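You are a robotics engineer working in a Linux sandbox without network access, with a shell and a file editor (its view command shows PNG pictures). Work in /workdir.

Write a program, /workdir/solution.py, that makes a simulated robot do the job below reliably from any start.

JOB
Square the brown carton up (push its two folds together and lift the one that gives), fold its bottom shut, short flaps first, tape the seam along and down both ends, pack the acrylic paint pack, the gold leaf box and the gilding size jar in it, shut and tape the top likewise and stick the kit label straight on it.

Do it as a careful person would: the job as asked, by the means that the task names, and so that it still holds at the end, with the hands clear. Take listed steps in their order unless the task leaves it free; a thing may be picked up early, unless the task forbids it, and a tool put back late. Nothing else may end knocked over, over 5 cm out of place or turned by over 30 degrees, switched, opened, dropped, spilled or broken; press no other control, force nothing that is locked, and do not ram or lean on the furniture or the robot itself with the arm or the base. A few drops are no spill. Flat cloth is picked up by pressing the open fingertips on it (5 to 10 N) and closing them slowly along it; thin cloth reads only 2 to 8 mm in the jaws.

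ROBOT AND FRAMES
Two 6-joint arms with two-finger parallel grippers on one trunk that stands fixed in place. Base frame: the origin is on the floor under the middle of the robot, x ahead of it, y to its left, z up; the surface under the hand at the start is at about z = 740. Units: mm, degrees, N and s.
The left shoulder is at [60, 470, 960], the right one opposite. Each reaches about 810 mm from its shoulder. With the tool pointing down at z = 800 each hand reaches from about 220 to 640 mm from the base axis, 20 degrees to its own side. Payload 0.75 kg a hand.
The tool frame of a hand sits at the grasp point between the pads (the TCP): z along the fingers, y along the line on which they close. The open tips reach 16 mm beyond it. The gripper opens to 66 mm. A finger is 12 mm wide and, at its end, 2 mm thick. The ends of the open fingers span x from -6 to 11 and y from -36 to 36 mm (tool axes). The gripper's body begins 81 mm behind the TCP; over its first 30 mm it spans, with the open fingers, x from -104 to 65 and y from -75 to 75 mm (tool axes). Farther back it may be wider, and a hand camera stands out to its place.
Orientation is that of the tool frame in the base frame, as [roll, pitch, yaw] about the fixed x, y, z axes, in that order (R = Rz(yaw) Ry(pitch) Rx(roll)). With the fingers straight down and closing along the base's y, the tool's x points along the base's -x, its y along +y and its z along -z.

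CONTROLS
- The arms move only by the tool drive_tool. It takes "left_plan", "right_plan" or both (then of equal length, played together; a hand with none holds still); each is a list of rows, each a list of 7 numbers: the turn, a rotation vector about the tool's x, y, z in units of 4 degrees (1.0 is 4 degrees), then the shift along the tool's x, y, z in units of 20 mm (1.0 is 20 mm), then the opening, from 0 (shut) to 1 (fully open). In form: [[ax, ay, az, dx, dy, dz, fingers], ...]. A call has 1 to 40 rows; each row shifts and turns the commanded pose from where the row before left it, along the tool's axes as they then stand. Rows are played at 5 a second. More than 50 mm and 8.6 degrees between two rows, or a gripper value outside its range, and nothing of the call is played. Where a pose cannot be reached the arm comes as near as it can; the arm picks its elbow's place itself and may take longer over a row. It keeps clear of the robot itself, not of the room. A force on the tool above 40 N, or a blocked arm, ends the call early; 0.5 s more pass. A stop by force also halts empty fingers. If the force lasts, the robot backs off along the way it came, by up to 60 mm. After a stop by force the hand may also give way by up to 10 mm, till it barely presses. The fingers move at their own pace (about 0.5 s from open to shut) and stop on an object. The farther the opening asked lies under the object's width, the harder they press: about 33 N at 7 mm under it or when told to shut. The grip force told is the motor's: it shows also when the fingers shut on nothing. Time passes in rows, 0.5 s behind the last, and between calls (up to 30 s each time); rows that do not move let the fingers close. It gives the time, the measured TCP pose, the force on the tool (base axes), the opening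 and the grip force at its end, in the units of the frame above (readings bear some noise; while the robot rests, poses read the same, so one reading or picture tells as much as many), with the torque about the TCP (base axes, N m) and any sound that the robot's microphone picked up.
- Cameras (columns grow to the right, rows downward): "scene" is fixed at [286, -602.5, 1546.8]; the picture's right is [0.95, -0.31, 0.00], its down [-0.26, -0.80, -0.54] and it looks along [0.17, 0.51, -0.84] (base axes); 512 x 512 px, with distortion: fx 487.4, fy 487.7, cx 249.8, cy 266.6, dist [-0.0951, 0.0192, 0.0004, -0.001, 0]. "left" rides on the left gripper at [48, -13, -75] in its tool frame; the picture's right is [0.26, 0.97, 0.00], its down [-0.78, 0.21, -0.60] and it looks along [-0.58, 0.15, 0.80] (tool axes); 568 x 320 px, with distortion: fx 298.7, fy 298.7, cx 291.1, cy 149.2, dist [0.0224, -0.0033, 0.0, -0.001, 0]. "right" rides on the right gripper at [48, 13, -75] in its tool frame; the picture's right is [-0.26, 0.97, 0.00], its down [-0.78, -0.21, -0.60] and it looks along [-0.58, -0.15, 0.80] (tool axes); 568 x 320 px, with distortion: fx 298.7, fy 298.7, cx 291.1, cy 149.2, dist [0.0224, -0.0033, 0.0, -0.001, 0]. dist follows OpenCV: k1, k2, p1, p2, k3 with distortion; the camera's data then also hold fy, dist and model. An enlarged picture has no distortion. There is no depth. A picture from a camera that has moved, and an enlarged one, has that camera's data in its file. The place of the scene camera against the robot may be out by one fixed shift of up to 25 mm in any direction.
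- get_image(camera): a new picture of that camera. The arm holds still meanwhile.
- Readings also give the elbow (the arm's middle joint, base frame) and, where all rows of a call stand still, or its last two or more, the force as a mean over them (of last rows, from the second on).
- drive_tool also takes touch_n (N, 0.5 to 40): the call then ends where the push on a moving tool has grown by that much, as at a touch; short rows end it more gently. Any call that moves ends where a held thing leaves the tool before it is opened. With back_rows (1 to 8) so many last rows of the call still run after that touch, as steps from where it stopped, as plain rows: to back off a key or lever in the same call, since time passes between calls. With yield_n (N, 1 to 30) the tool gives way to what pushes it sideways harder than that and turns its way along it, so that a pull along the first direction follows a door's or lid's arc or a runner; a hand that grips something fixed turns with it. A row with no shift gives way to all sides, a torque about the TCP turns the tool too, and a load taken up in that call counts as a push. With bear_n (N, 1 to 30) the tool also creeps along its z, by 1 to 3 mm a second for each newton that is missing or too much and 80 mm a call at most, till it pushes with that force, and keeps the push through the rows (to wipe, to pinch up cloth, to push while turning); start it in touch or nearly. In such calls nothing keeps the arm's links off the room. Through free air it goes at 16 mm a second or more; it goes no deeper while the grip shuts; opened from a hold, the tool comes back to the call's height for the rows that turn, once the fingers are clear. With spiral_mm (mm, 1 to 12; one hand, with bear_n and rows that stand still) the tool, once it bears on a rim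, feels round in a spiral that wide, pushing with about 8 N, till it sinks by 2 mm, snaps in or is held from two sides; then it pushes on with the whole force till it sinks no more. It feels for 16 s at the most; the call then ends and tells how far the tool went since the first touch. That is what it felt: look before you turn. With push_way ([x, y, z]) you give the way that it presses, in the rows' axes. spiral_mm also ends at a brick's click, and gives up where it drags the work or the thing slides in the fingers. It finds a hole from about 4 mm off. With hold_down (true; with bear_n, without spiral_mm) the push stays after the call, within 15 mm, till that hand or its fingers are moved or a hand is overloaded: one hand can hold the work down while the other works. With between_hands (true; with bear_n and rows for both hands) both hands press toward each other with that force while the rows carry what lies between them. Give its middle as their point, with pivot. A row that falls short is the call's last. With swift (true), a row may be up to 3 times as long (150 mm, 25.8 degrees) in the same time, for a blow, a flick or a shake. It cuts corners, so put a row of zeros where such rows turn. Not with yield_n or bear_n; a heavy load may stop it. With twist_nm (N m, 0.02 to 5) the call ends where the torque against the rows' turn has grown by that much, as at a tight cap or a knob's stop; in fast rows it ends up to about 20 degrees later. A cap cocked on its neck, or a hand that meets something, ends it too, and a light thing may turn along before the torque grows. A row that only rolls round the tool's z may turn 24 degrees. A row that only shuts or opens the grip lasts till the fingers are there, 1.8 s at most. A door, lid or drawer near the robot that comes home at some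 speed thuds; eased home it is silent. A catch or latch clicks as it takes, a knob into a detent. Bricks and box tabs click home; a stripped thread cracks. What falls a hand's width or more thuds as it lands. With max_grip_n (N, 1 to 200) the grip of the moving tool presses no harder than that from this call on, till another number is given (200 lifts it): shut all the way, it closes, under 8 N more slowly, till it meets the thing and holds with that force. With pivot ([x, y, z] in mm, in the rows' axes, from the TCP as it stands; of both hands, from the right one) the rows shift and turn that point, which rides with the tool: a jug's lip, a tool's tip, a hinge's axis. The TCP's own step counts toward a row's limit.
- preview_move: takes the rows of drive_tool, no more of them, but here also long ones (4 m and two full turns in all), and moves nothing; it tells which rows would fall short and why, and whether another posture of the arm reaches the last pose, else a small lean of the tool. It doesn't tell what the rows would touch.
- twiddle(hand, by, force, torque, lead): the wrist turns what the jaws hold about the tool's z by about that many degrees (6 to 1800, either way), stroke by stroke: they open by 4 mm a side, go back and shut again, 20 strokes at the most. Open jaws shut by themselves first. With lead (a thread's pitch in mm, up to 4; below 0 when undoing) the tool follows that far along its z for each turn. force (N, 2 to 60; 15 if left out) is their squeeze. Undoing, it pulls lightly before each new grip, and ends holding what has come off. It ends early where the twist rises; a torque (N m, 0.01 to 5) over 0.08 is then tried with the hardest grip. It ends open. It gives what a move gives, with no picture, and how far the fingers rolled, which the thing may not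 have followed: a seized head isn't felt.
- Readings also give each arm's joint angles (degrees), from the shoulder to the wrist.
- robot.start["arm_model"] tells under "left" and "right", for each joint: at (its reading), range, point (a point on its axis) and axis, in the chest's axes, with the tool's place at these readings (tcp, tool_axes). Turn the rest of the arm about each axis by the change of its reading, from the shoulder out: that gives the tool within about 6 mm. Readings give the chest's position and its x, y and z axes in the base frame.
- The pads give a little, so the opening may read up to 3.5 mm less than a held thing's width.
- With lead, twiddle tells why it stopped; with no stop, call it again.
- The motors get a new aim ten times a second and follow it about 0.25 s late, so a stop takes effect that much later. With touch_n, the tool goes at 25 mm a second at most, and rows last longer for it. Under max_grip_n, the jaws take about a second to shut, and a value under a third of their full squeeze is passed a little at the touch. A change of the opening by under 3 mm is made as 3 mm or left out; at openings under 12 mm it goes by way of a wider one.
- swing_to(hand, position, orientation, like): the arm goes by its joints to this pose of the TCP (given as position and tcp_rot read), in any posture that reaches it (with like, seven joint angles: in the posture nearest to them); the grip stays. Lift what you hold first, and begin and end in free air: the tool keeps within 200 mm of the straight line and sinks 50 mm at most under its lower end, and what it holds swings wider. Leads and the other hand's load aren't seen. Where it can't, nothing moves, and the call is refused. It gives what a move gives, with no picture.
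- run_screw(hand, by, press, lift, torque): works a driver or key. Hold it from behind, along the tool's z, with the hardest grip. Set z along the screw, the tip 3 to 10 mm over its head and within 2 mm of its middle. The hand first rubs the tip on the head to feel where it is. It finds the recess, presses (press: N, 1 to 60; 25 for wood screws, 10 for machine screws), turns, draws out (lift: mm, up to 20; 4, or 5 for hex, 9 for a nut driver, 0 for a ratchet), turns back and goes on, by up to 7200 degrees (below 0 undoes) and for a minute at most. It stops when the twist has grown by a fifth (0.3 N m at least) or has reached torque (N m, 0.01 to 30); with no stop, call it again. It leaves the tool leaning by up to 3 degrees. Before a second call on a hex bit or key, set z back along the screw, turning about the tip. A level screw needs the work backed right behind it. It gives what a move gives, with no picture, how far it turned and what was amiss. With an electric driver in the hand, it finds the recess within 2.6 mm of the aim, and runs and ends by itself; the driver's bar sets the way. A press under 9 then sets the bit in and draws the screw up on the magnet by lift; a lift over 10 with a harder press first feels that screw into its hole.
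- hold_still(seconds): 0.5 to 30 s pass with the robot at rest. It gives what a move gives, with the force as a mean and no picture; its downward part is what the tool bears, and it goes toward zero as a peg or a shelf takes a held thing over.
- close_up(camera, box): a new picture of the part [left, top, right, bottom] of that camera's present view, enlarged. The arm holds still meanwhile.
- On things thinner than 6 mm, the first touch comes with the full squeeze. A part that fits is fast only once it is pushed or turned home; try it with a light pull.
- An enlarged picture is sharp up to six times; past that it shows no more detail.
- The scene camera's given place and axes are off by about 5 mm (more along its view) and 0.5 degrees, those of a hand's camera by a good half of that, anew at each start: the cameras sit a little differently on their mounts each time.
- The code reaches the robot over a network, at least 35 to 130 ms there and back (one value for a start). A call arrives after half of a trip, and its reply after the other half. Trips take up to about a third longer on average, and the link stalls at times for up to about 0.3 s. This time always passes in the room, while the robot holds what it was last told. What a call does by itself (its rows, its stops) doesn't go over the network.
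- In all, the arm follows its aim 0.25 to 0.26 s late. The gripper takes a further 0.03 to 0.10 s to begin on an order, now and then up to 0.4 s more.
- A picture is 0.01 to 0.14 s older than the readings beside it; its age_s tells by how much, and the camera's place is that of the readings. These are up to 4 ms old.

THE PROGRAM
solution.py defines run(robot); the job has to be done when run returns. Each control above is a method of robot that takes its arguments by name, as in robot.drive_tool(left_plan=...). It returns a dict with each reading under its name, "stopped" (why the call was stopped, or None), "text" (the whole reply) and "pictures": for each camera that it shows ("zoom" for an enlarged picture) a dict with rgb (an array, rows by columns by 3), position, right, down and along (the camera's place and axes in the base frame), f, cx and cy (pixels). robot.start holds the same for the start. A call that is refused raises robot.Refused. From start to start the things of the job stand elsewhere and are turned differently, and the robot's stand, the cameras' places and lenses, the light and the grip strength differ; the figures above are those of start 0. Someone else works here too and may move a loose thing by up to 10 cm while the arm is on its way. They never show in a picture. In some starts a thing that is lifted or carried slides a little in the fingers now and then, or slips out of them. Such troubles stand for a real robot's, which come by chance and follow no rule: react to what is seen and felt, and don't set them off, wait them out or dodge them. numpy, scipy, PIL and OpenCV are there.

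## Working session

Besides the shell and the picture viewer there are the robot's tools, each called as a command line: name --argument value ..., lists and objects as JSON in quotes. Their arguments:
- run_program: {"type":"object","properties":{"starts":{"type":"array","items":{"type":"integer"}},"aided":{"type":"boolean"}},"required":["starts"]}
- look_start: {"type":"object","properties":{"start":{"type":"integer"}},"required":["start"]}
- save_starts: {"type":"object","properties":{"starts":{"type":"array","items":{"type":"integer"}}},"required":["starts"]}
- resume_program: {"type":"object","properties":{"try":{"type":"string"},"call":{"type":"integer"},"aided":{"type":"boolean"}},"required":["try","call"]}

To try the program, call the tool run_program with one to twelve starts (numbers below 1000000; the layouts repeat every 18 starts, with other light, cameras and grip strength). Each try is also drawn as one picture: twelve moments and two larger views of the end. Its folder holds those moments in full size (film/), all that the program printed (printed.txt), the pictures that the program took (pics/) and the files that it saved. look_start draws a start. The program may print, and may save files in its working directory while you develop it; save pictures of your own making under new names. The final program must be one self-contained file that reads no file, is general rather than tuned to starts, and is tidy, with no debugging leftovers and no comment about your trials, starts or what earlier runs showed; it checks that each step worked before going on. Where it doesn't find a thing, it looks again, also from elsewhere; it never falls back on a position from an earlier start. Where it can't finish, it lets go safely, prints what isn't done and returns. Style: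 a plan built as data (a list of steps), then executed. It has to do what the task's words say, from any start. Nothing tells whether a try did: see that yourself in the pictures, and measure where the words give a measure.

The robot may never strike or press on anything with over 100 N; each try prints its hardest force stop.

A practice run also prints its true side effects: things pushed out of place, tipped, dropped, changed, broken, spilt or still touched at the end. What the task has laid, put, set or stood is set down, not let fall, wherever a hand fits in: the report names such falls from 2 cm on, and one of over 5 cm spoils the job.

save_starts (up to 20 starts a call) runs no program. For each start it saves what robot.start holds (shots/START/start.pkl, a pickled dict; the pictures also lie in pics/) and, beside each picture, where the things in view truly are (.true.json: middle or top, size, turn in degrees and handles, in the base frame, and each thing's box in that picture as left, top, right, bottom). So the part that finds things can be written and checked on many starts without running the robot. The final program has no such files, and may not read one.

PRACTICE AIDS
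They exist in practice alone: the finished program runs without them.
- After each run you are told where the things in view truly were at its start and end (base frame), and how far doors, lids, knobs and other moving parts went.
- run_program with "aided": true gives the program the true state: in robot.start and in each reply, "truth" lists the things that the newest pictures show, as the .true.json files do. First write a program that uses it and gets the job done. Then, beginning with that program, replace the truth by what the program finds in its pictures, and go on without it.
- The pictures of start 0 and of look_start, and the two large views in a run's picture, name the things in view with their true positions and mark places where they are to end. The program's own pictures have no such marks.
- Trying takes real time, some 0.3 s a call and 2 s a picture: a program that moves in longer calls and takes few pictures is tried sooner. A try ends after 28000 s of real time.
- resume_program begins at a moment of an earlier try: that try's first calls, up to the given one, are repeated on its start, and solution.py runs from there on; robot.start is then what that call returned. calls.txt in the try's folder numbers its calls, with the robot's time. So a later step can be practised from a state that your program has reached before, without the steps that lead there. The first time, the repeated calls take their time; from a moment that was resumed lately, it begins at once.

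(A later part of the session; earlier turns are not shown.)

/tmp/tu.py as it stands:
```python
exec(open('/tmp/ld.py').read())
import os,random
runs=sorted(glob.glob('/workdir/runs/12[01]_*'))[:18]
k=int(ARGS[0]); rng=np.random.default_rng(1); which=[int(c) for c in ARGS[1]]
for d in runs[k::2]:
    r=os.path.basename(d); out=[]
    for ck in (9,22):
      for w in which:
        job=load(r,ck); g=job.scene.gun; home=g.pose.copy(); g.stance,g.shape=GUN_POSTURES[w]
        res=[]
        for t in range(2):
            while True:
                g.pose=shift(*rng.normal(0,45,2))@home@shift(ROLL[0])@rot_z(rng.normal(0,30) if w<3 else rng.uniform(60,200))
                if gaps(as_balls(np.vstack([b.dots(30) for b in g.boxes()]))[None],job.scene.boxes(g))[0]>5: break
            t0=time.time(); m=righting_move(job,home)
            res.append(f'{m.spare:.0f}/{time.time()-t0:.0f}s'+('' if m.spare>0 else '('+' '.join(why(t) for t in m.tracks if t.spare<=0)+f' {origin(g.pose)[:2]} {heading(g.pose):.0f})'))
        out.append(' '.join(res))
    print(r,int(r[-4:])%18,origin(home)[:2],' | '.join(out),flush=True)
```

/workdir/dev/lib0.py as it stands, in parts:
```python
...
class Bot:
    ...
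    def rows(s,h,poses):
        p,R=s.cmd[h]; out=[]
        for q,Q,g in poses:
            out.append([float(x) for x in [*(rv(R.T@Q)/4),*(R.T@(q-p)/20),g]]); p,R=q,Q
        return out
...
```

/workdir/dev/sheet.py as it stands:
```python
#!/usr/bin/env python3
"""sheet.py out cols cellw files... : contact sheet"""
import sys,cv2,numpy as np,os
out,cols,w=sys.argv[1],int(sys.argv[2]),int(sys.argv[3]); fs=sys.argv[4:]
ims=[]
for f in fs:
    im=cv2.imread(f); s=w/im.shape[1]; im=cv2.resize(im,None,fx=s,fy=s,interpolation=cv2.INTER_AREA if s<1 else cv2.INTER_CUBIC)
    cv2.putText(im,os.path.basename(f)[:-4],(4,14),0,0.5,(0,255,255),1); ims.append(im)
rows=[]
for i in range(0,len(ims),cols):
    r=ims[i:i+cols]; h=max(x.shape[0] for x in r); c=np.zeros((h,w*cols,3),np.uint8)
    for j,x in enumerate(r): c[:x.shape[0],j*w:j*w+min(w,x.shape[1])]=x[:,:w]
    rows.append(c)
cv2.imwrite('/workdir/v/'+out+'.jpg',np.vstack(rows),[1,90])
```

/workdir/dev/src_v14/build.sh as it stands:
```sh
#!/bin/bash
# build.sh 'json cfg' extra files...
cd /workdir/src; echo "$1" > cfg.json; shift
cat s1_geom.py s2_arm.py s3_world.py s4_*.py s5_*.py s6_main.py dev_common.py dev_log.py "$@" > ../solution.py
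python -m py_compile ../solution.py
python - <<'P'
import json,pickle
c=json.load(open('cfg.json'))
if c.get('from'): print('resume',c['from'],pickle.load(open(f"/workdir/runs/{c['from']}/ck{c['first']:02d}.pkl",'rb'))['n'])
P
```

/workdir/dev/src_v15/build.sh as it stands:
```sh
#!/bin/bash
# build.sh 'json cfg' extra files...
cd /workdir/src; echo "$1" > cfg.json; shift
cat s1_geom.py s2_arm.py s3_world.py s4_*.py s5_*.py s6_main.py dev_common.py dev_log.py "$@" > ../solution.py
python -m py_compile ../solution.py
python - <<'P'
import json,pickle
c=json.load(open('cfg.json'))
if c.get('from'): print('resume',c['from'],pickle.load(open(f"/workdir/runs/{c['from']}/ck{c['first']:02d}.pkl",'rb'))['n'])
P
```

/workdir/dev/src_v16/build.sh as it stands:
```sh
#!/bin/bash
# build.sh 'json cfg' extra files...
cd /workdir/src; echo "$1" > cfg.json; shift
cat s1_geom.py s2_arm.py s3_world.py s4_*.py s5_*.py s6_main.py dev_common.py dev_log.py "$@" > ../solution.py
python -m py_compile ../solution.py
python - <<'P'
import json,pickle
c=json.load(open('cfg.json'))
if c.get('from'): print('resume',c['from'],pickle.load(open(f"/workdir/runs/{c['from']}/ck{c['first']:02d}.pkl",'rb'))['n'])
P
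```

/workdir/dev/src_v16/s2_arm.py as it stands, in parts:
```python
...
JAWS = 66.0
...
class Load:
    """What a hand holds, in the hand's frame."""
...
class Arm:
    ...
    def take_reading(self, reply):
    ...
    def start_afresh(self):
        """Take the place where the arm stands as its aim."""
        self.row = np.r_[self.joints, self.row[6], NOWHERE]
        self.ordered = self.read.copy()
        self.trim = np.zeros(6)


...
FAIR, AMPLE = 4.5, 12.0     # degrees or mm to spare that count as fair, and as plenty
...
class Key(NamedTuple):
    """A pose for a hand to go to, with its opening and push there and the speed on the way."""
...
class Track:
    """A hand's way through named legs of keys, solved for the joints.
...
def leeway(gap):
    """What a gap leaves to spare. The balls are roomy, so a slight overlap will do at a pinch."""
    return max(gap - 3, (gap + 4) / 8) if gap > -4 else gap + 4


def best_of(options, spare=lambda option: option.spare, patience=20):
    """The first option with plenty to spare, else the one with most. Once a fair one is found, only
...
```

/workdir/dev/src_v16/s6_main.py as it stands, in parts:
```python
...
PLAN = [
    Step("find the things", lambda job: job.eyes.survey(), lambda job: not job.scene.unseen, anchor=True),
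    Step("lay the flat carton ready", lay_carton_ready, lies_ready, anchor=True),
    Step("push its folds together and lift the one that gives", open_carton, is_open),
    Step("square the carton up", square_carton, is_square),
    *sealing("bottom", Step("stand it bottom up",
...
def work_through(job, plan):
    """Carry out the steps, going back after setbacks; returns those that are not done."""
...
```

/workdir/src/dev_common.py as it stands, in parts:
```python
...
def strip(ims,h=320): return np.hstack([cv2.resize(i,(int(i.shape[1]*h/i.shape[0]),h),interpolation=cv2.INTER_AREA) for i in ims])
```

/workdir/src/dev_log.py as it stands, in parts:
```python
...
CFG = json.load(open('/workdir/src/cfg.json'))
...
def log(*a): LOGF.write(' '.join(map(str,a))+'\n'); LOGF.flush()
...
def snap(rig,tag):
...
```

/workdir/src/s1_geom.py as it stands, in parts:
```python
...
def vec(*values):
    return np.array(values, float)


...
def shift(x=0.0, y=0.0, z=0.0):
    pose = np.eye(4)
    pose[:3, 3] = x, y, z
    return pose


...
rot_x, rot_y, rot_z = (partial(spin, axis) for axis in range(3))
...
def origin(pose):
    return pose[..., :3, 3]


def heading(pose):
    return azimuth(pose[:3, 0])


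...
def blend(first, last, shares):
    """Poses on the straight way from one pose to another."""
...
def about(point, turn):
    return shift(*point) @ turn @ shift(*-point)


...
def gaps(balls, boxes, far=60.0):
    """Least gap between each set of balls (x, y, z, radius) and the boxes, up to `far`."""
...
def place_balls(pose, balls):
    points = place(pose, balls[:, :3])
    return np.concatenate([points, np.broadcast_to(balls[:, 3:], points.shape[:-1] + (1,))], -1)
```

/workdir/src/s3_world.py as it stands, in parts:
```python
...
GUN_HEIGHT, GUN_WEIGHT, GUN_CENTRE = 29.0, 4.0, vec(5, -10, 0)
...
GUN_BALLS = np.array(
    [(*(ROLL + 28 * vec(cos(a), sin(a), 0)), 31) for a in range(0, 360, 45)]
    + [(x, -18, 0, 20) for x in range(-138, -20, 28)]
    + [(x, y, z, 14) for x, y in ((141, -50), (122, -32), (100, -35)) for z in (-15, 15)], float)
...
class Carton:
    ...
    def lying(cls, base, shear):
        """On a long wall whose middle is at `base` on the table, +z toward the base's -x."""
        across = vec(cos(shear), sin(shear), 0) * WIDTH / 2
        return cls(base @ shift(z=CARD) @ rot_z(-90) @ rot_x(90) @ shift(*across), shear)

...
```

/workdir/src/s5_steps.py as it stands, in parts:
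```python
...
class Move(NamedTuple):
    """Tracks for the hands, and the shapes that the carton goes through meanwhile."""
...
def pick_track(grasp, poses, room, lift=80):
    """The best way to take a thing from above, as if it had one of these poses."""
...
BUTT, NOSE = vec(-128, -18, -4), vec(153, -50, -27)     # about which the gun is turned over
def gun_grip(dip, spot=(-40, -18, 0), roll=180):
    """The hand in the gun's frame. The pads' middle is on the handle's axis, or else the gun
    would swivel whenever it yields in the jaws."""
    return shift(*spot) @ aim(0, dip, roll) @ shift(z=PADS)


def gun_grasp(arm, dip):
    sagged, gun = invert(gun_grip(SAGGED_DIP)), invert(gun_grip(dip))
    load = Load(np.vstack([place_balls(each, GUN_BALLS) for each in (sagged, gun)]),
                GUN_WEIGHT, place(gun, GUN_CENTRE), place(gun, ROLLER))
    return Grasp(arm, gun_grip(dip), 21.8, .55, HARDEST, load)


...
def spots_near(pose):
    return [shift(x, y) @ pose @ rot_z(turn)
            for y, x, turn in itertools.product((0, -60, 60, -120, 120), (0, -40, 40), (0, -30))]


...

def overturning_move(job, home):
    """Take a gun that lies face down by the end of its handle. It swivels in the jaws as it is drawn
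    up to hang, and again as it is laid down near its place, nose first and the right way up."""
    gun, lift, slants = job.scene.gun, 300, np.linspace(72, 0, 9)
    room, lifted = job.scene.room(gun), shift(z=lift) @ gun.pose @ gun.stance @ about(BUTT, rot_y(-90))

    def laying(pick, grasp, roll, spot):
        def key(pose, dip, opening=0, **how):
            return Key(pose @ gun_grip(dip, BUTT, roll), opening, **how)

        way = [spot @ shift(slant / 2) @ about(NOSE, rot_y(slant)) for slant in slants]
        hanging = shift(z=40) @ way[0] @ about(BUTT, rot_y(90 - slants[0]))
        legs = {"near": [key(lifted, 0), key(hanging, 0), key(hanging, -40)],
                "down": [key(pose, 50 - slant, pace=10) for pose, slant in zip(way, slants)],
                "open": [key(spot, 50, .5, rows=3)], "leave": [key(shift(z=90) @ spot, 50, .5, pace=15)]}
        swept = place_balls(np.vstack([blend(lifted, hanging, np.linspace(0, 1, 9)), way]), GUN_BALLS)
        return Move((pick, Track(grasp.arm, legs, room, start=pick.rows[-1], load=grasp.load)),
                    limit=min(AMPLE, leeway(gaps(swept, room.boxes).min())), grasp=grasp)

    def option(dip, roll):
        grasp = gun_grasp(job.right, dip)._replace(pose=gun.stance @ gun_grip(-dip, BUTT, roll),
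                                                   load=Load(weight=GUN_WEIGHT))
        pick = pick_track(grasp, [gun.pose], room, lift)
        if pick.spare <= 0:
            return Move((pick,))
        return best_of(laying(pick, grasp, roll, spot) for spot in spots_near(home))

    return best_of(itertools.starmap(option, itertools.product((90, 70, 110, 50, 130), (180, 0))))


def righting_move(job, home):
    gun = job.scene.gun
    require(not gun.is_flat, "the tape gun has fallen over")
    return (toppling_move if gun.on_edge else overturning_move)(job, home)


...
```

```bash
cd /workdir/src; sed -n 1,330p s5_steps.py
```

```text
# ---------------------------------------------------------------------------- shared moves

class Grasp(NamedTuple):
    """How a hand holds a thing."""
    arm: Arm
    pose: np.ndarray    # of the hand, in the thing's frame
    width: float
    opening: float      # with which the hand comes to the thing
    squeeze: float
    load: Load

    @property
    def holds(self):
        return self.arm.width > self.width - 4


class Job:
    """The robot at work, with what it knows and what it holds."""

    def __init__(self, robot):
        self.rig = Rig(robot)
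        self.scene = Scene()
        self.eyes = Eyes(self.rig, self.scene)
        self.left, self.right = self.rig.arms
        self.held = None        # a thing in hand, the grasp, and the pose it was taken from
        self.homes = {}         # where things that have slipped were taken from
        self.holds_flaps = False    # which spring open when they are let go
        self.retries = 0        # of the present step

    def begin(self, *tracks):
        """Bring the arms to the starts of their tracks."""
        for track in tracks:
            self.rig.travel(track.arm, track.rows[0, :6], self.scene.room(), track.rows[0, 6])

    def play(self, name, *tracks, **options):
        self.rig.play(*(track[name] for track in tracks), **options)

    def close_in(self, *tracks):
        self.play("near", *tracks)
        self.rig.settle(*(track.arm for track in tracks))

    def approach(self, *tracks):
        self.begin(*tracks)
        self.close_in(*tracks)

    def reach(self, thing, plan, what, hands=2):
        """Plan a move, clear its way and bring the hands of its first tracks close to the thing;
        all over again if the thing then turns out to be elsewhere. One hand alone also follows a small shift."""
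        if self.retries:
            self.eyes.find(thing)
        for attempt in range(6):
            move = feasible(plan(), what)
            if move.cartons and make_way(self, move):
                continue
            tracks, planned_for = move.tracks[:hands], origin(thing.pose)
            idle = self.rig.other(tracks[0].arm)
            if idle.is_free and ball_gaps(tracks[0].balls(), idle.body()).min() < (40 if hands == 2 else 150):
                self.eyes.rest(idle, origin(thing.pose))
            self.begin(*tracks)
            if self.eyes.confirm(thing, 2, attempt):
                self.close_in(*tracks)
                if self.eyes.confirm(thing, 5, attempt):
                    first = tracks[0].shifted(origin(thing.pose) - planned_for) if hands == 1 else tracks[0]
                    return move._replace(tracks=(first, *move.tracks[1:]))
                self.rig.play(*(track["near"].reversed() for track in tracks))
            self.eyes.find(thing)
        raise Trouble(f"the {thing.name} does not stay in one place")

    def pick_up(self, thing, grasp, track):
        arm = grasp.arm
        self.play("in", track)
        require(np.linalg.norm(arm.miss) < 8, f"the hand does not get round the {thing.name}")
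        self.play("shut", track, max_grip_n=grasp.squeeze)
        require(abs(arm.width - grasp.width) < 4, f"the jaws have missed the {thing.name}")
        self.held = thing, grasp, self.homes.pop(thing.name, arm.target @ invert(grasp.pose))
        arm.load, thing.pose = grasp.load, None
        self.play("lift", track)
        self.check_hold()

    def check_hold(self):
        thing, grasp, _ = self.held
        require(grasp.holds, f"the {thing.name} has slipped")

    def set_down(self, track):
        """Set down the thing in hand; returns its pose."""
        _, grasp, _ = self.held
        self.approach(track)
        self.check_hold()
        self.play("down", track)
        pose = grasp.arm.target @ invert(grasp.pose)
        self.held, grasp.arm.load = None, Load()
        self.play("open", track)
        self.play("leave", track)
        return pose

    def transfer(self, thing, plan, what):
        """Pick a thing up and set it down, as the two tracks of the plan have it; returns its pose."""
        move = self.reach(thing, plan, what, hands=1)
        self.pick_up(thing, move.grasp, move.tracks[0])
        return self.set_down(move.tracks[1])

    def put_back(self):
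        thing, grasp, home = self.held
        tracks = (put_track(grasp, shift(*aside) @ home, self.scene.room())
                  for aside in itertools.product((0, -20, 20), repeat=2))
        pose = self.set_down(feasible(first_possible(tracks), f"put the {thing.name} back", AT_A_PINCH))
        thing.pose = shift(*(origin(pose) - origin(home))[:2]) @ home

    def draw_back(self, arm):
        """Ease the hand's push, open it a little if it is empty, and take it up and back."""
        grip = arm.row[6] if arm.load.weight else min(1, (arm.width + 12) / JAWS)
        ways = ((50, 0), (40, 40), (0, 50), (0, 0))
        if not arm.load.weight and arm.row[6] == 0:
            ways = ((10, 60), (0, 40)) + ways
        legs = ({"away": [Key(arm.target, grip, rows=4), Key(shift(z=up) @ arm.target @ back(out), grip)]}
                for up, out in ways)
        tracks = (Track(arm, way, Room([]), start=arm.row) for way in legs)
        self.play("away", feasible(first_possible(tracks), "draw back", -math.inf))

    def notice_loss(self):
        """If the thing in hand is gone, expect it under the hand; returns it if that is on the table."""
        if not self.held or self.held[1].holds:
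            return None
        (thing, grasp, home), carton = self.held, self.scene.carton
        thing.pose = shift(*(origin(grasp.arm.pose) - origin(home @ grasp.pose))[:2]) @ home
        self.held, self.homes[thing.name], grasp.arm.load = None, home, Load()
        if isinstance(thing, Item) and carton.stands_on_bottom and carton.is_under(origin(thing.pose)):
            return thing.settle_in(carton, thing.pose)
        return thing

    def let_go(self):
        """Put back what is in hand, free both hands, and look for what has slipped."""
        lost = None
        for arm in (self.right, self.left):
            for _ in range(3):
                lost = self.notice_loss() or lost
                with suppress(Trouble):
                    self.draw_back(arm)
                    if self.held and self.held[1].arm is arm:
                        self.put_back()
                    break
        if self.holds_flaps:
            self.scene.carton, self.holds_flaps = self.scene.carton.sprung(), False
        if lost:
            self.eyes.find(lost)


class Move(NamedTuple):
    """Tracks for the hands, and the shapes that the carton goes through meanwhile."""
    tracks: tuple
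    cartons: tuple = ()
    limit: float = AMPLE
    grasp: Grasp = None
    cramps: Callable = None     # tells of an item whether it would be hard to get at afterwards

    @property
    def spare(self):
        return min([self.limit] + [track.spare for track in self.tracks])

    def carton_balls(self):
        return np.array([as_balls(np.vstack([panel.dots(25) for panel in carton.boxes()]))
                         for carton in self.cartons])

    def heeding(self, room, leaves=False):
        """The move, rated also by how near the carton comes to the things in the room. If it leaves
        its place, a tight start does not count against it."""
        if self.spare <= 0:
            return self
        balls = self.carton_balls()
        gap = gaps(balls, room.boxes)
        gap += leaves * max(0, AMPLE - gap[0]) * np.minimum(1, np.linspace(2, 0, len(gap)))
        return self._replace(limit=min(self.limit, leeway(gap.min() + 2),
                                       room.loose_gaps(balls[1:] if len(balls) > 1 else balls).min() - 3))

    def touches(self, item):
        balls = [track.balls() for track in self.tracks] + [self.carton_balls()] * bool(self.cartons)
        return (min(gaps(each, [item.box()]).min() for each in balls) < IN_THE_WAY
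                or bool(self.cramps and self.cramps(item)))


def best_track(arm, variants, room, **how):
    return best_of(Track(arm, legs, room, **how) for legs in variants)


def feasible(option, what, least=0.0):
    require(option is not None and option.spare > least, f"no room or reach to {what}")
    return option


def pick_track(grasp, poses, room, lift=80):
    """The best way to take a thing from above, as if it had one of these poses."""
    def legs(pose):
        def key(opening, up=0, **how):
            return Key(shift(z=up) @ pose @ grasp.pose, opening, **how)

        return {"near": [key(grasp.opening, 90), key(grasp.opening, 40)], "in": [key(grasp.opening, pace=10)],
                "shut": [key(0), key(0, rows=7)], "lift": [key(0, lift, pace=15)]}

    return best_track(grasp.arm, map(legs, poses), room, may_flip=False)


def put_track(grasp, pose, room, clear=80, slide=0):
    """A way to set a thing down; the open fingers `slide` out from under one that leans on them."""
    def key(opening, up=0, out=0, **how):
        return Key(shift(z=up) @ pose @ grasp.pose @ back(out), opening, **how)

    held, loose = grasp.width / JAWS, min(1, (grasp.width + 10) / JAWS)
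    legs = {"near": [key(held, clear), key(held, 14)], "down": [key(held, 1, pace=4)],
            "open": [key(loose, rows=3)] + [key(loose, 0, slide, pace=6)] * bool(slide),
            "leave": [key(loose, clear + 10, slide, pace=15)]}
    track = Track(grasp.arm, legs, room, load=grasp.load, may_flip=False)
    if track.rows is not None:
        track.rows[:track.spans["down"][-1].stop, 6] = 0
    return track


def work_room(scene):
    """The obstacles for work on the carton."""
    return Room(scene.boxes(scene.carton, *scene.items), [item.box() for item in scene.loose_items()])


def make_way(job, *moves):
    """Set aside the loose items that lie in the way of these moves; tells if there were any."""
    for count in range(2 * len(job.scene.items)):
        blocking = [item for item in job.scene.loose_items() if any(m.touches(item) for m in moves)]
        if not blocking:
            return count > 0
        set_aside(job, blocking, moves)
    raise Trouble("things remain in the way")


# ---------------------------------------------------------------------------- moving the carton

class Hold(NamedTuple):
    """A hand on the carton: its pose (or one for each stage), opening and push in the carton's frame."""
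    pose: np.ndarray
    grip: float
    push: np.ndarray
    friction: float = 0.0       # that the hand has to overcome on the way
    give: float = 0.0           # how far the carton yields before the hand holds it


def carrying(hold, way):
    """A hand that takes the carton along by pressing on it."""
    hands, pushes = way @ hold.pose, way[:, :3, :3] @ hold.push

    def key(stage, gap=0, lift=0, pressed=0, pull=NOWHERE, **how):
        return Key(shift(*(lift * Z - gap * unit(pushes[stage]))) @ hands[stage], hold.grip,
                   pressed * pushes[stage] + pull, **how)

    steps = np.diff(origin(hands), axis=0)
    pulls = hold.friction * steps / (np.linalg.norm(steps, axis=1, keepdims=True) + .1)
    return {"near": [key(0, hold.give + 30, 40), key(0, hold.give + 15)],
            "take": [key(0, pace=6), key(0, pressed=1, rows=3)],
            "move": [key(stage, pressed=1, pull=pull, pace=12) for stage, pull in enumerate(pulls, 1)]
            + [key(-1, pressed=1)],
            "leave": [key(-1, rows=3), key(-1, hold.give + 15, pace=15), key(-1, hold.give + 30, 40)]}


def carry_move(job, carton, way, left_ways, right_ways):
    """The best of each hand's ways, if it has any, to take the carton through the poses of `way`."""
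    room = work_room(job.scene)
    move = Move((), tuple(replace(carton, pose=pose) for pose in way)).heeding(room, leaves=True)
    for arm, variants in ((job.left, left_ways), (job.right, right_ways)):
        if variants and move.spare > 0:
            move = move._replace(tracks=move.tracks + (best_track(arm, variants, room),))
    return move


def carry(job, move, pinched=False):
    arms = [track.arm for track in move.tracks]
    job.play("take", *move.tracks, max_grip_n=HARDEST)
    if pinched:
        check_pinch(*arms)
    job.play("move", *move.tracks)
    job.rig.settle(*arms, within=2.5)
    job.scene.carton = move.cartons[-1].upright()
    job.play("leave", *move.tracks)


def level_ways(first, last):
    """Ways along the table from one pose to the other; the turn and the sideways shift each come
    all along, late or early."""
    shares = np.linspace(0, 1, 9)
    timings = [timing.clip(0, 1) for timing in (shares, (shares - .4) / .6, shares / .6)]
    for sideways, turned in itertools.product(timings, timings):
        way = blend(first, last, turned)
        way[:, :3, 3] = origin(first) + np.c_[shares, sideways, shares] * (origin(last) - origin(first))
        yield way


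DRAG_PRESS = 14.0
GYRATION = 105.0    # radius at which the table's friction acts on the flat carton


def pressed_flat(carton):
    """The lying carton as it is under a finger, and by how much it yields till then."""
    return Carton.lying(carton.base, FLAT), WIDTH * sin(carton.shear - FLAT)


def drag_move(job, carton, goal):
    """Both hands press the lying carton flat and take it along."""
    flat, give = pressed_flat(carton)

    def ways(side, pull, spots, way):
        for (dip, toward), (x, y) in itertools.product(((58, 70), (50, 50), (50, 90), (38, 65)), spots):
            hand = invert(flat.pose) @ flat.base @ shift(x, y, 14) @ aim(-side * toward, dip)
            yield carrying(Hold(hand, 0, -DRAG_PRESS * Y, pull, give), way)

    return best_of(carry_move(job, flat, way, ways(1, 3.5, ((-20, 50), (-90, 50), (-90, -30), (-100, 80)), way),
                              ways(-1, 6, ((-20, -190), (-90, -190)), way))
                   for way in level_ways(flat.pose, goal.pose))


def trailing(pose, spots):
    """The poses of a flat carton that swings behind a finger which goes through the spots."""
    way = [pose]
    for here, there in zip(spots, spots[1:]):
        lever = here - origin(way[-1])
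        turn = np.cross(lever, there - here)[2] / (GYRATION ** 2 + lever @ lever)
        way.append(shift(*there) @ rot_z(np.degrees(turn)) @ shift(*-here) @ way[-1])
    return way


def fetch_move(job, carton, misplacement):
    """The right hand alone presses the lying carton flat and takes it as near to its place as it can."""
    flat, give = pressed_flat(carton)
    middle = flat.base @ shift(0, -WIDTH / 2, 14)

    def option(spots):
```

```bash
cd /workdir/src; export OMP_NUM_THREADS=1 OPENBLAS_NUM_THREADS=1
python - <<'E'
s=open('s5_steps.py').read()
a=s.index('def overturning_move'); b=s.index('def righting_move')
s=s[:a]+'''def overturning_move(job, home):
    """Take a gun that lies face down by the end of its handle. It swivels in the jaws as it is drawn up
    over its nose to hang, and again as it is laid down near its place, the right way up."""
    gun, slants = job.scene.gun, vec(90, *range(72, -1, -12))
    room = job.scene.room(gun)

    def sinking(pose, side):
        """The gun's poses from hanging to lying."""
        way = [pose @ shift(slant / 3) @ about(NOSE, rot_y(side * slant)) for slant in slants[1:]]
        return [shift(z=40) @ way[0] @ about(BUTT, rot_y(side * (90 - slants[1])))] + way

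    def laying(pick, grasp, dip, roll, spot):
        def key(pose, angle, opening=0, **how):
            return Key(pose @ gun_grip(angle, BUTT, roll), opening, **how)

        up, down = sinking(gun.pose @ gun.stance, -1), sinking(spot, 1)
        legs = {"near": [key(up[i], slants[i] - dip) for i in (4, 2, 0)] + [key(down[0], -40)],
                "down": [key(pose, 50 - slant, pace=10) for pose, slant in zip(down[1:], slants[1:])],
                "open": [key(spot, 50, .5, rows=3)], "leave": [key(shift(z=90) @ spot, 50, .5, pace=15)]}
        swept = place_balls(np.vstack([blend(up[0], down[0], np.linspace(0, 1, 9)), down]), GUN_BALLS)
        return Move((pick, Track(grasp.arm, legs, room, start=pick.rows[-1], load=grasp.load)),
                    limit=min(AMPLE, leeway(gaps(swept, room.boxes).min())), grasp=grasp)

    def option(dip, roll):
        grasp = gun_grasp(job.right, dip)._replace(pose=gun.stance @ gun_grip(-dip, BUTT, roll),
                                                   load=Load(weight=GUN_WEIGHT))
        pick = pick_track(grasp, [gun.pose], room, 50)
        if pick.spare <= 0:
            return Move((pick,))
        return best_of(laying(pick, grasp, dip, roll, spot) for spot in spots_near(home))

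    return best_of(itertools.starmap(option, itertools.product((110, 90, 130, 70, 50), (180, 0))))


'''+s[b:]
open('s5_steps.py','w').write(s)
E
(timeout 500 python /tmp/tu.py 0 3 > /tmp/o0.txt 2>&1 & timeout 500 python /tmp/tu.py 1 3 > /tmp/o1.txt 2>&1; wait); cat /tmp/o0.txt /tmp/o1.txt | cut -c1-330; grep -n "^class Track" -A95 s2_arm.py
```

```text
120_start4014 0 [ 462.9 -550.6] 12/0s 12/0s | 12/0s 10/0s
120_start4016 2 [ 470.7 -434.7] 12/0s 12/0s | 12/0s 12/0s
120_start4018 4 [ 486.1 -513.1] 12/0s 12/0s | 12/0s 12/0s
120_start4020 6 [ 480.4 -457.5] 12/0s 12/0s | 10/0s 12/0s
120_start4022 8 [ 473.9 -459.3] 12/1s 12/0s | 12/0s 12/0s
120_start4024 10 [ 481.9 -469. ] 12/0s 12/0s | 12/0s 12/0s
121_start4026 12 [ 487.  -563.4] 12/0s 12/0s | 12/0s 12/0s
121_start4028 14 [ 528.  -611.9] 12/0s 11/1s | 11/1s 12/0s
121_start4030 16 [ 473.6 -463. ] 12/0s 1/1s | 12/0s 12/0s
120_start4015 1 [ 544.3 -502.9] 12/1s 12/0s | 12/0s 4/0s
120_start4017 3 [ 443.5 -471.5] 12/0s 12/0s | 12/0s 2/1s
120_start4019 5 [ 532.3 -386.8] 12/0s 10/0s | 7/0s 12/0s
120_start4021 7 [ 507.4 -380.2] 12/1s 12/0s | 12/0s 12/1s
120_start4023 9 [ 491.7 -592.2] 12/0s 12/0s | 12/0s 12/0s
120_start4025 11 [ 433.6 -647.9] 12/0s 12/0s | 12/0s 12/0s
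121_start4027 13 [ 432.8 -511.8] 12/0s 12/0s | 12/0s 12/0s
121_start4029 15 [ 481.9 -566.1] 12/0s 12/0s | 7/0s 12/0s
121_start4031 17 [ 455.3 -483.6] 12/0s 12/0s | 12/0s 12/0s
212:class Track:
213-    """A hand's way through named legs of keys, solved for the joints.
214-
215-    `spare` is the least that the way keeps from joint limits and from obstacles.
216-    """
217-
218-    def __init__(self, arm, legs, room, start=None, load=None, may_flip=True):
219-        self.arm, self.load, self.spans = arm, load or Load(), {}
220-        last = next(iter(legs.values()))[0]
221-        if start is not None:
222-            last = Key(arm.hand(start[:6]), start[6], start[7:])
223-        poses, extras = [last.pose], [np.r_[last.grip, last.push]]
224-        for name, keys in legs.items():
225-            self.spans[name] = []
226-            for key in keys:
227-                step = invert(last.pose) @ key.pose
228-                count = math.ceil(max(key.rows, np.linalg.norm(origin(step)) / key.pace,
229-                                      np.linalg.norm(turn_of(step)) / 5))
230-                shares = np.arange(1, count + 1) / count
231-                self.spans[name].append(slice(len(poses) - 1, len(poses) + count))
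232-                poses.extend(blend(last.pose, key.pose, shares))
233-                extras.extend(extras[-1] + np.outer(shares, np.r_[key.grip, key.push] - extras[-1]))
234-                last = key
235-        self.rows, self.spare = None, -math.inf
236-        poses = np.array(poses)
237-        both = arm.solve(poses)
238-        if np.isnan(both).any():
239-            return
240-        firsts = both[:1 + may_flip, 0] if start is None else [start[:6]]
241-        paths = [arm.follow(poses, first) for first in firsts]
242-        path = max(paths, key=lambda p: min(joint_spare(p), AMPLE) - np.abs(p[:, 3]).mean() / 90)
243-        self.rows, self.spare = np.hstack([path, extras]), min(joint_spare(path), AMPLE)
244-        if self.spare > AT_A_PINCH:
245-            self.spare = min(self.spare, leeway(room.gaps(self.balls()).min()))
246-
247-    def balls(self):
248-        return self.arm.balls(self.rows[:, :6], self.rows[:, 6], self.load)
249-
250-    def shifted(self, offset):
251-        """The same track, a little to one side; what keeps its shape is the way of the load's contact."""
252-        links = self.arm.links(self.rows[:, :6])
253-        spot, axes = place(links[:, 5], [self.load.contact]), self.arm.axes(links)
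254-        slopes = np.concatenate([np.radians(np.cross(axes, spot - origin(links))), axes], -1)
255-        track = copy(self)
256-        track.rows = self.rows.copy()
257-        track.rows[:, :6] += np.linalg.solve(slopes @ np.swapaxes(slopes, 1, 2) + np.eye(6) / 50,
258-                                             slopes[..., :3] @ offset[:, None])[..., 0]
259-        return track
260-
261-    def __getitem__(self, name):
262-        return Leg(name, self.arm, [self.rows[span] for span in self.spans[name]])
263-
264-
265-def joint_spare(path):
266-    """Degrees to spare to joint limits, to the stretched elbow and to a straight or whirling wrist."""
267-    whirl = np.abs(np.diff(path, axis=0)).max(initial=0)
268-    return min((path - JOINT_LOW).min() - 3, (JOINT_HIGH - path).min() - 3,
269-               path[:, 2].min() - 22, np.abs(path[:, 4]).min() - 5, 35 - whirl)
270-
271-
272-def leeway(gap):
273-    """What a gap leaves to spare. The balls are roomy, so a slight overlap will do at a pinch."""
274-    return max(gap - 3, (gap + 4) / 8) if gap > -4 else gap + 4
275-
276-
277-def best_of(options, spare=lambda option: option.spare, patience=20):
278-    """The first option with plenty to spare, else the one with most. Once a fair one is found, only
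279-    so many more are tried."""
280-    best, most = None, -math.inf
281-    for option in options:
282-        value = spare(option)
283-        if best is None or value > most + min(.5, abs(most) / 10):
284-            best, most = option, value
285-        patience -= most > FAIR
286-        if most >= AMPLE - .5 or patience < 0:
287-            break
288-    return best
289-
290-
291-def first_fair(options, spare=lambda option: option.spare):
292-    """The first option with a fair amount to spare, else the one with most."""
293-    return best_of(options, lambda option: min(3 * spare(option), AMPLE))
294-
295-
296-def first_possible(options):
297-    return best_of(options, lambda option: AMPLE if option.spare > 0 else option.spare)
298-
299-
300-def resample(rows, count):
301-    """`count` rows evenly along the given ones, less the first."""
302-    at = np.linspace(0, len(rows) - 1, count + 1)[1:]
303-    return np.column_stack([np.interp(at, np.arange(len(rows)), column) for column in rows.T])
304-
305-
306-def sweep(joints):
307-    return np.linalg.norm(joints * JOINT_SWEEP, axis=-1)
```

```bash
cd /workdir/src; for r in 3006 3008 3010 3011 3020; do tail -n 1 /workdir/runs/119_start$r/calls.txt | cut -c1-150; done
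cat > ../dev/p2.py <<'E'

def _time_of(r):
    import re
    return float(re.findall(r'[\d.]+', open(f'/workdir/runs/{r}/calls.txt').read().strip().split('\n')[-1])[1])
_run=run
def run(robot):
    CFG['from']=min((f'119_start{n}' for n in (3006,3008,3010,3011,3020)),key=lambda r:abs(_time_of(r)-robot.start['time']))
    log(CFG['from'],robot.start['time']); _run(robot)
def prepare(job,robot):
    for a in job.rig.arms:
        a.take_reading(robot.start); a.row[6]=a.width/JAWS; a.start_afresh(); a.load=Load()
    job.homes['tape gun']=pickle.load(open(f"/workdir/runs/{CFG['from']}/ck06.pkl",'rb'))['scene']['gun'][2]['pose']
    log('home',origin(job.homes['tape gun']),heading(job.homes['tape gun']))
def experiment(job):
    for step in work_through(job,PLAN[4:5]): print('Not done:',step.name)
    snap(job.rig,'end')
E
./build.sh '{"rec":1,"setbacks":3,"first":99,"snap":["lift","near","down","leave"],"zoom":[200,100,512,412],"mute":[],"watch":["red tape gun"]}' ../dev/p2.py; grep -n "def take_reading" -A14 s2_arm.py
```

```text
303 696.4 s close_up
381 806.2 s get_image
385 840.0 s close_up
247 636.4 s close_up
318 689.5 s get_image
166:    def take_reading(self, reply):
167-        self.width = reply[self.name + "_gripper_width"]
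168-        self.read = np.delete(reply[self.name + "_joint angles"], 2)
169-        pose = shift(*reply[self.name + "_position"])
170-        pose[:3, :3] = Rotation.from_euler(
171-            "xyz", reply[self.name + "_tcp_rot"], degrees=True).as_matrix()
172-        finer = self.follow((pose @ shift(z=TIP))[None], self.read)[0]
173-        if np.abs(finer - self.read).max() < .3:
174-            self.read = finer
175-
176-    def start_afresh(self):
177-        """Take the place where the arm stands as its aim."""
178-        self.row = np.r_[self.joints, self.row[6], NOWHERE]
179-        self.ordered = self.read.copy()
180-        self.trim = np.zeros(6)
```

resume_program --try "119_start3006" --call 303 --aided true

```text
start 3006: the program ran to its end; ended at 820 s after 82 calls; force stops 0; side effects: none; picture: runs/126_start3006/film.png
truly, at the start (base frame, mm): brown carton middle [408.0, -153.0, 742.0], turned -72.0 degrees; acrylic paint pack middle [326.0, 235.0, 754.0], turned -7.0 degrees; brown carton inside top [366.0, -167.0, 818.0], turned -72.0 degrees; gold leaf box middle [314.0, 109.0, 756.0], turned 82.0 degrees; gilding size jar middle [406.0, 82.0, 760.0], turned -163.0 degrees; kit label middle [539.0, 113.0, 815.0], turned -102.0 degrees; brown carton left bottom flap middle [318.0, -151.0, 748.0], turned to 0.0 degrees (shut 90.0, open 0.0); brown carton left wall middle [399.0, -125.0, 748.0], turned to 2.0 degrees (shut 90.0, open 0.0); brown carton front bottom flap middle [324.0, -181.0, 742.0], turned to 0.0 degrees (shut 90.0, open 0.0); brown carton back bottom flap middle [370.0, -323.0, 751.0], turned to 0.0 degrees (shut 90.0, open 0.0); brown carton back wall middle [455.0, -296.0, 751.0], turned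 to 178.0 degrees (shut 90.0, open 0.0); brown carton left top flap middle [480.0, -98.0, 748.0], turned to 0.0 degrees (shut 90.0, open 0.0); brown carton front top flap middle [493.0, -126.0, 742.0], turned to 0.0 degrees (shut 90.0, open 0.0); brown carton back top flap middle [539.0, -268.0, 751.0], turned to 0.0 degrees (shut 90.0, open 0.0); label feeder middle [564.0, 108.0, 777.0], turned -102.0 degrees; red tape gun middle [460.0, -555.0, 769.0], turned 35.0 degrees
truly, at the end (base frame, mm): brown carton middle [278.0, -131.0, 866.0], turned -53.0 degrees; acrylic paint pack middle [326.0, 235.0, 754.0], turned -7.0 degrees; brown carton inside top [339.0, -85.0, 911.0], turned -53.0 degrees; gold leaf box middle [292.0, 362.0, 756.0], turned -1.0 degrees; gilding size jar middle [392.0, 364.0, 761.0], turned -163.0 degrees; kit label middle [539.0, 113.0, 815.0], turned -102.0 degrees; red tape gun middle [461.0, -556.0, 769.0], turned 34.0 degrees; label feeder middle [564.0, 108.0, 777.0], turned -102.0 degrees; brown carton back bottom flap middle [402.0, -41.0, 955.0], turned to 0.0 degrees (shut 90.0, open 0.0); brown carton back wall middle [402.0, -41.0, 866.0], turned to 91.8 degrees (shut 90.0, open 0.0); brown carton left bottom flap middle [275.0, -1.0, 951.0], turned to -0.0 degrees (shut 90.0, open 0.0); brown carton left wall middle [275.0, -1.0, 866.0], turned to 88.2 degrees (shut 90.0, open 0.0); brown carton back top flap middle [402.0, -42.0, 778.0], turned to 0.0 degrees (shut 90.0, open 0.0); brown carton right wall middle [405.0, -171.0, 866.0], turned to 88.2 degrees (shut 90.0, open 0.0); brown carton left top flap middle [275.0, -2.0, 782.0], turned to 0.0 degrees (shut 90.0, open 0.0); brown carton right top flap middle [404.0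, -171.0, 782.0], turned to 1.1 degrees (shut 90.0, open 0.0)
truly, parts that move: brown carton left bottom flap turns from 90 (shut) to 0 (open) degrees: 0 at the start, 0 to 0 on the way, -0 at the end; brown carton left wall turns from 90 (shut) to 0 (open) degrees: 2 at the start, 2 to 132.5 on the way, 88.2 at the end; brown carton front bottom flap turns from 90 (shut) to 0 (open) degrees: 0 at the start, 0 to 0 on the way, 0 at the end; brown carton back bottom flap turns from 90 (shut) to 0 (open) degrees: 0 at the start, 0 to 0 on the way, 0 at the end; brown carton back wall turns from 90 (shut) to 0 (open) degrees: 178 at the start, 47.5 to 178 on the way, 91.8 at the end; brown carton left top flap turns from 90 (shut) to 0 (open) degrees: 0 at the start, 0 to 0 on the way, 0 at the end; brown carton front top flap turns from 90 (shut) to 0 (open) degrees: 0 at the start, 0 to 1.2 on the way, 1.2 at the end; brown carton back top flap turns from 90 (shut) to 0 (open) degrees: 0 at the start, 0 to 0 on the way, 0 at the end
```

```bash
cd /workdir/runs/126_start3006; cut -c1-200 log.txt; python /workdir/dev/sheet.py a 4 400 snap_*.jpg
```

```text
119_start3006 696.4
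home [ 459.5 -555.6  769. ] 34.71889487277608
     303 find None [136/162 d1.0 n12 p5] tape gun [ 450.5 -381.2] 121 err [-8.9 35.6] 0.1
     320 confirm True [44/48 d3.6 n1 p2] tape gun [ 450.5 -381.2] 121 err [-8.9 35.6] 0.1
   323 near     r [ 526 -544  806] e[12.5 -3.9 16.9] r2.2 F[2 0 3] w37.6
       true [[461.0, -416.0, 767.0], 121.0, 176]
     328 confirm True [43/51 d4.1 n1 p2] tape gun [ 450.5 -381.2] 121 err [-8.9 35.6] 0.1
   331 in       r [ 516 -539  753] e[2.4 0.6 4.4] r1.0 F[3 0 3] w37.6
   332 shut     r [ 514 -540  752] e[0.5 0.1 3.4] r0.5 F[-4  0  4] w21.6
   333 lift     r [ 513 -540  798] e[-0.4  0.1 -0.4] r0.5 F[-1  0 -8] w22.0
       gun true slant 2 roller [-130 64 -76]
       true [[460.0, -417.0, 787.0], 121.0, 172]
       in hand [130.4  16.6 -26.1]
   336 near     r [ 569 -501 1060] e[-0.3  0.8 14. ] r1.8 F[-9  3 -7] w21.6
       gun true slant -71 roller [-292 10 -99]
       true [[579.0, -475.0, 936.0], 26.0, 78]
       in hand [ 64.7  19.1 106.9]
   343 down     r [ 384 -639  769] e[12.  -0.4 14.6] r2.5 F[-2  4  4] w21.6
       gun true slant 7 roller [-254 28 -83]
       true [[476.0, -554.0, 770.0], 34.0, 1]
       in hand [-91.4  18.3  80.3]
   345 open     r [ 383 -641  767] e[11.1 -2.5 12.9] r2.1 F[-2  4  3] w33.6
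   346 leave    r [ 381 -640  858] e[ 8.6 -1.4 14.2] r2.1 F[-1  2 -5] w33.6
       true [[476.0, -555.0, 769.0], 34.0, 0]
     347 find None [205/246 d0.6 n2 p2] tape gun [ 475.1 -556.7] 33 err [ 0.9 -0.9] -0.9
     353 confirm False [214/258 d0.7 n1 p2] tape gun [ 475.3 -558. ] 34 err [ 1.1 -2.2] 0.1
     355 find None [217/259 d0.7 n2 p2] tape gun [ 475.2 -557.9] 34 err [ 1.  -2.1] 0.1
     358 confirm True [216/260 d0.7 n1 p2] tape gun [ 475.5 -557.9] 34 err [ 1.3 -2.1] 0.1
   361 near     r [ 469 -591  814] e[10.5 -0.2 16.8] r2.4 F[ 2 -1  3] w37.6
       true [[476.0, -555.0, 769.0], 34.0, 0]
     366 confirm True [155/196 d0.7 n1 p2] tape gun [ 475.9 -557.6] 34 err [ 1.8 -1.8] 0.5
   369 in       r [ 459 -589  759] e[-0.1  0.9  1.3] r0.4 F[-6  3  4] w37.6
   370 shut     r [ 461 -589  759] e[1.2 1.  1. ] r0.8 F[-6  3  2] w21.6
   371 lift     r [ 459 -589  854] e[-0.8  1.6 -3.5] r0.6 F[  0   0 -10] w21.6
       gun true slant -55 roller [-267 40 -154]
       true [[474.0, -555.0, 852.0], 35.0, 21]
       in hand [ 23.2 -19.6  18.8]
   374 near     r [ 454 -590  788] e[10.9 -1.6 16.2] r2.2 F[-1  0  2] w22.0
       gun true slant -39 roller [-246 35 -176]
       true [[471.0, -556.0, 792.0], 34.0, 10]
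       in hand [ 27.8 -19.   14.7]
   380 down     r [ 444 -589  760] e[ 0.4 -0.5  1.2] r0.5 F[-6  4  4] w21.6
       gun true slant 7 roller [-246 43 -84]
       true [[460.0, -555.0, 769.0], 34.0, 1]
       in hand [ 30.2 -19.4  10.1]
   382 open     r [ 444 -591  757] e[ 1.  -2.3 -0.5] r0.8 F[-5  4  5] w31.6
   383 leave    r [ 445 -592  850] e[ 1.3 -3.6  2.3] r1.2 F[ 0  1 -5] w31.6
       true [[461.0, -556.0, 769.0], 34.0, 0]
       true [[461.0, -556.0, 769.0], 34.0, 0]
end 385 {'left': 0.2, 'right': 24.0} real 614
```

View /workdir/v/a.jpg

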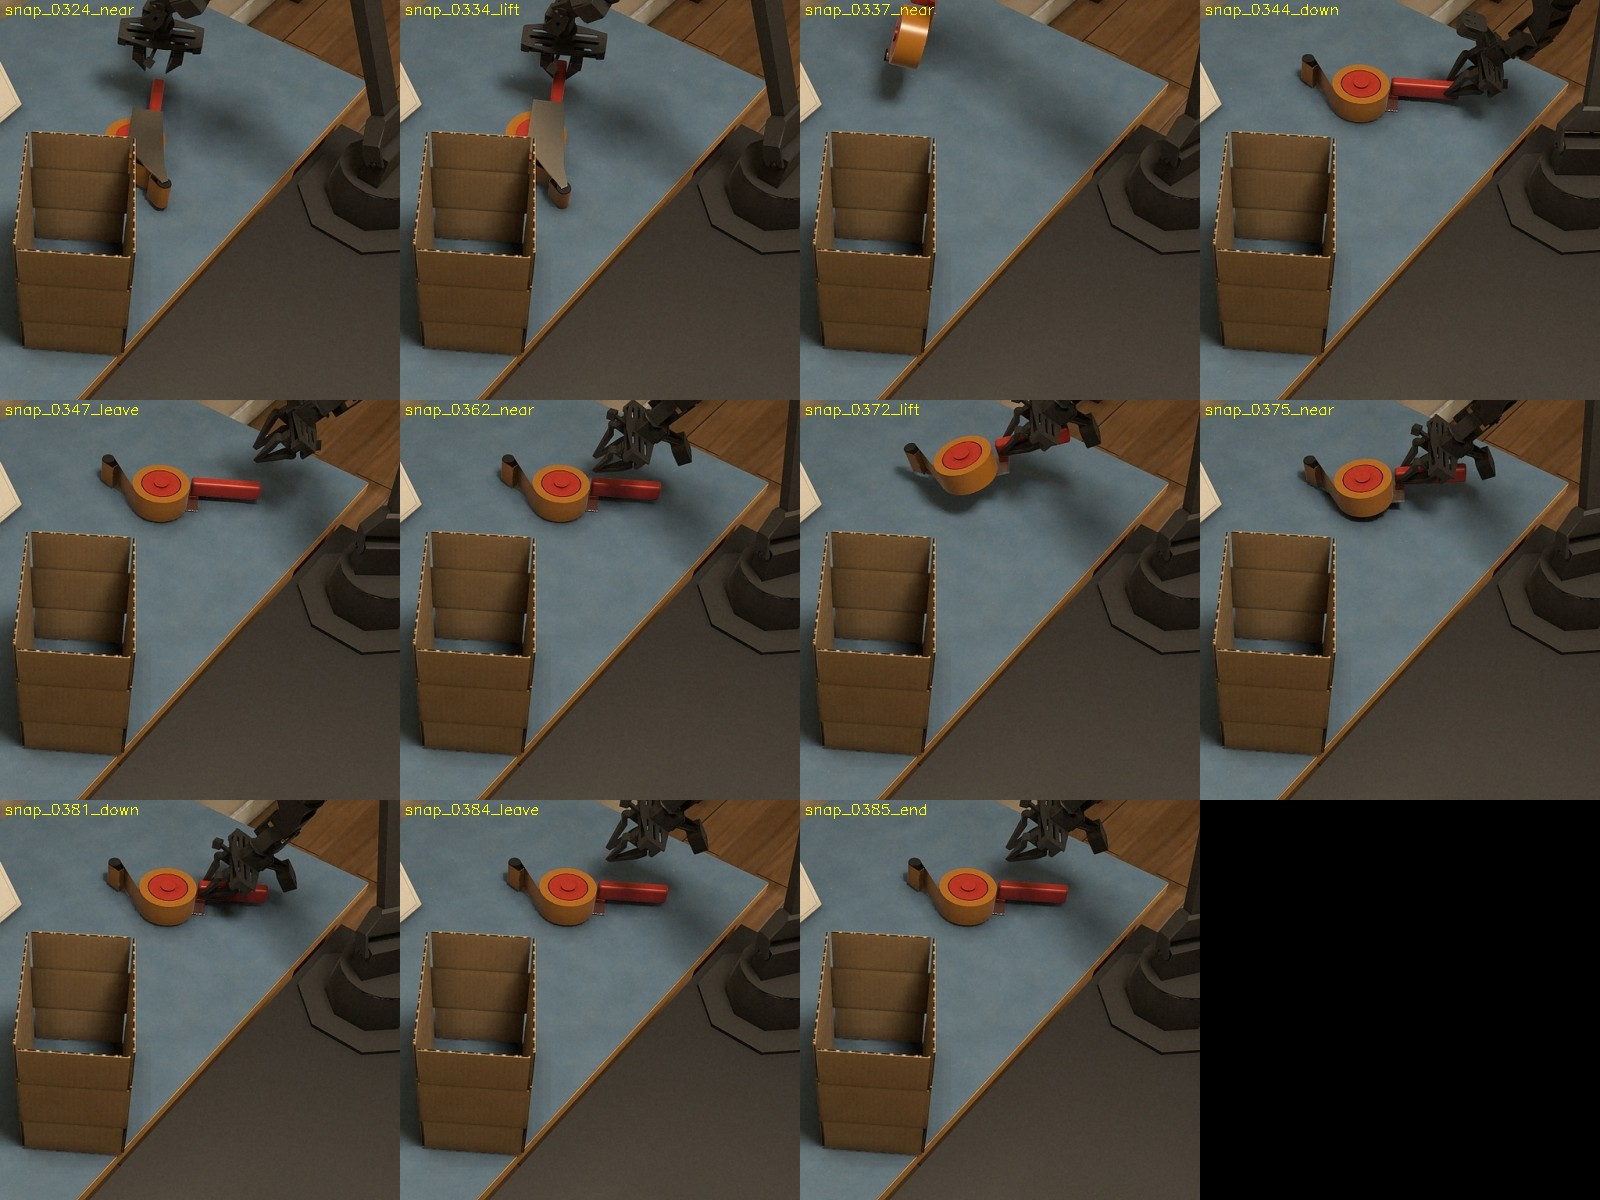

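resume_program --try "119_start3020" --call 318 --aided true

```text
start 3020: the program ran to its end; ended at 962 s after 135 calls; force stops 0; side effects: none; picture: runs/127_start3020/film.png
truly, at the start (base frame, mm): brown carton middle [390.0, -251.0, 742.0], turned -95.0 degrees; acrylic paint pack middle [460.0, -21.0, 754.0], turned 67.0 degrees; brown carton inside top [345.0, -247.0, 818.0], turned -95.0 degrees; gold leaf box middle [324.0, 27.0, 756.0], turned 105.0 degrees; gilding size jar middle [377.0, 176.0, 760.0], turned -17.0 degrees; kit label middle [579.0, -43.0, 815.0], turned -94.0 degrees; brown carton back wall middle [378.0, -400.0, 751.0], turned to 178.0 degrees (shut 90.0, open 0.0); brown carton left wall middle [392.0, -221.0, 748.0], turned to 2.0 degrees (shut 90.0, open 0.0); brown carton back top flap middle [467.0, -407.0, 751.0], turned to 0.0 degrees (shut 90.0, open 0.0); brown carton front top flap middle [478.0, -258.0, 742.0], turned to 0.0 degrees (shut 90.0, open 0.0); brown carton left top flap middle [477.0, -227.0, 748.0], turned to 0.0 degrees (shut 90.0, open 0.0); brown carton back bottom flap middle [289.0, -393.0, 751.0], turned to 0.0 degrees (shut 90.0, open 0.0); brown carton front bottom flap middle [301.0, -244.0, 742.0], turned to 0.0 degrees (shut 90.0, open 0.0); brown carton left bottom flap middle [308.0, -214.0, 748.0], turned to 0.0 degrees (shut 90.0, open 0.0); red tape gun middle [523.0, -616.0, 769.0], turned -1.0 degrees; label feeder middle [605.0, -45.0, 777.0], turned -94.0 degrees
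truly, at the end (base frame, mm): brown carton middle [269.0, -142.0, 866.0], turned -52.0 degrees; acrylic paint pack middle [480.0, 263.0, 754.0], turned -90.0 degrees; brown carton inside top [330.0, -95.0, 911.0], turned -52.0 degrees; gold leaf box middle [354.0, 266.0, 756.0], turned -179.0 degrees; gilding size jar middle [377.0, 176.0, 760.0], turned -17.0 degrees; kit label middle [581.0, -43.0, 824.0], turned -94.0 degrees; red tape gun middle [527.0, -618.0, 769.0], turned -2.0 degrees; leaflet middle [816.0, -378.0, 873.0], turned -91.0 degrees; label feeder middle [605.0, -45.0, 777.0], turned -94.0 degrees; brown carton back bottom flap middle [396.0, -56.0, 955.0], turned to 0.0 degrees (shut 90.0, open 0.0); brown carton back wall middle [396.0, -56.0, 866.0], turned to 94.0 degrees (shut 90.0, open 0.0)
truly, parts that move: brown carton back wall turns from 90 (shut) to 0 (open) degrees: 178 at the start, 50.8 to 178 on the way, 94 at the end; brown carton left wall turns from 90 (shut) to 0 (open) degrees: 2 at the start, 2 to 129.2 on the way, 86 at the end; brown carton back top flap turns from 90 (shut) to 0 (open) degrees: 0 at the start, 0 to 0 on the way, 0 at the end; brown carton front top flap turns from 90 (shut) to 0 (open) degrees: 0 at the start, 0 to 2.1 on the way, 1.3 at the end; brown carton left top flap turns from 90 (shut) to 0 (open) degrees: 0 at the start, 0 to 0 on the way, -0 at the end; brown carton back bottom flap turns from 90 (shut) to 0 (open) degrees: 0 at the start, 0 to 0 on the way, 0 at the end; brown carton front bottom flap turns from 90 (shut) to 0 (open) degrees: 0 at the start, -0.1 to 0 on the way, 0 at the end; brown carton left bottom flap turns from 90 (shut) to 0 (open) degrees: 0 at the start, 0 to 0.5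 on the way, 0.4 at the end
Setback at 'have the tape gun in its place': a move was stopped: stopped in row 32 (right hand): the held thing left the tool; the commanded pose is now the measured one
```

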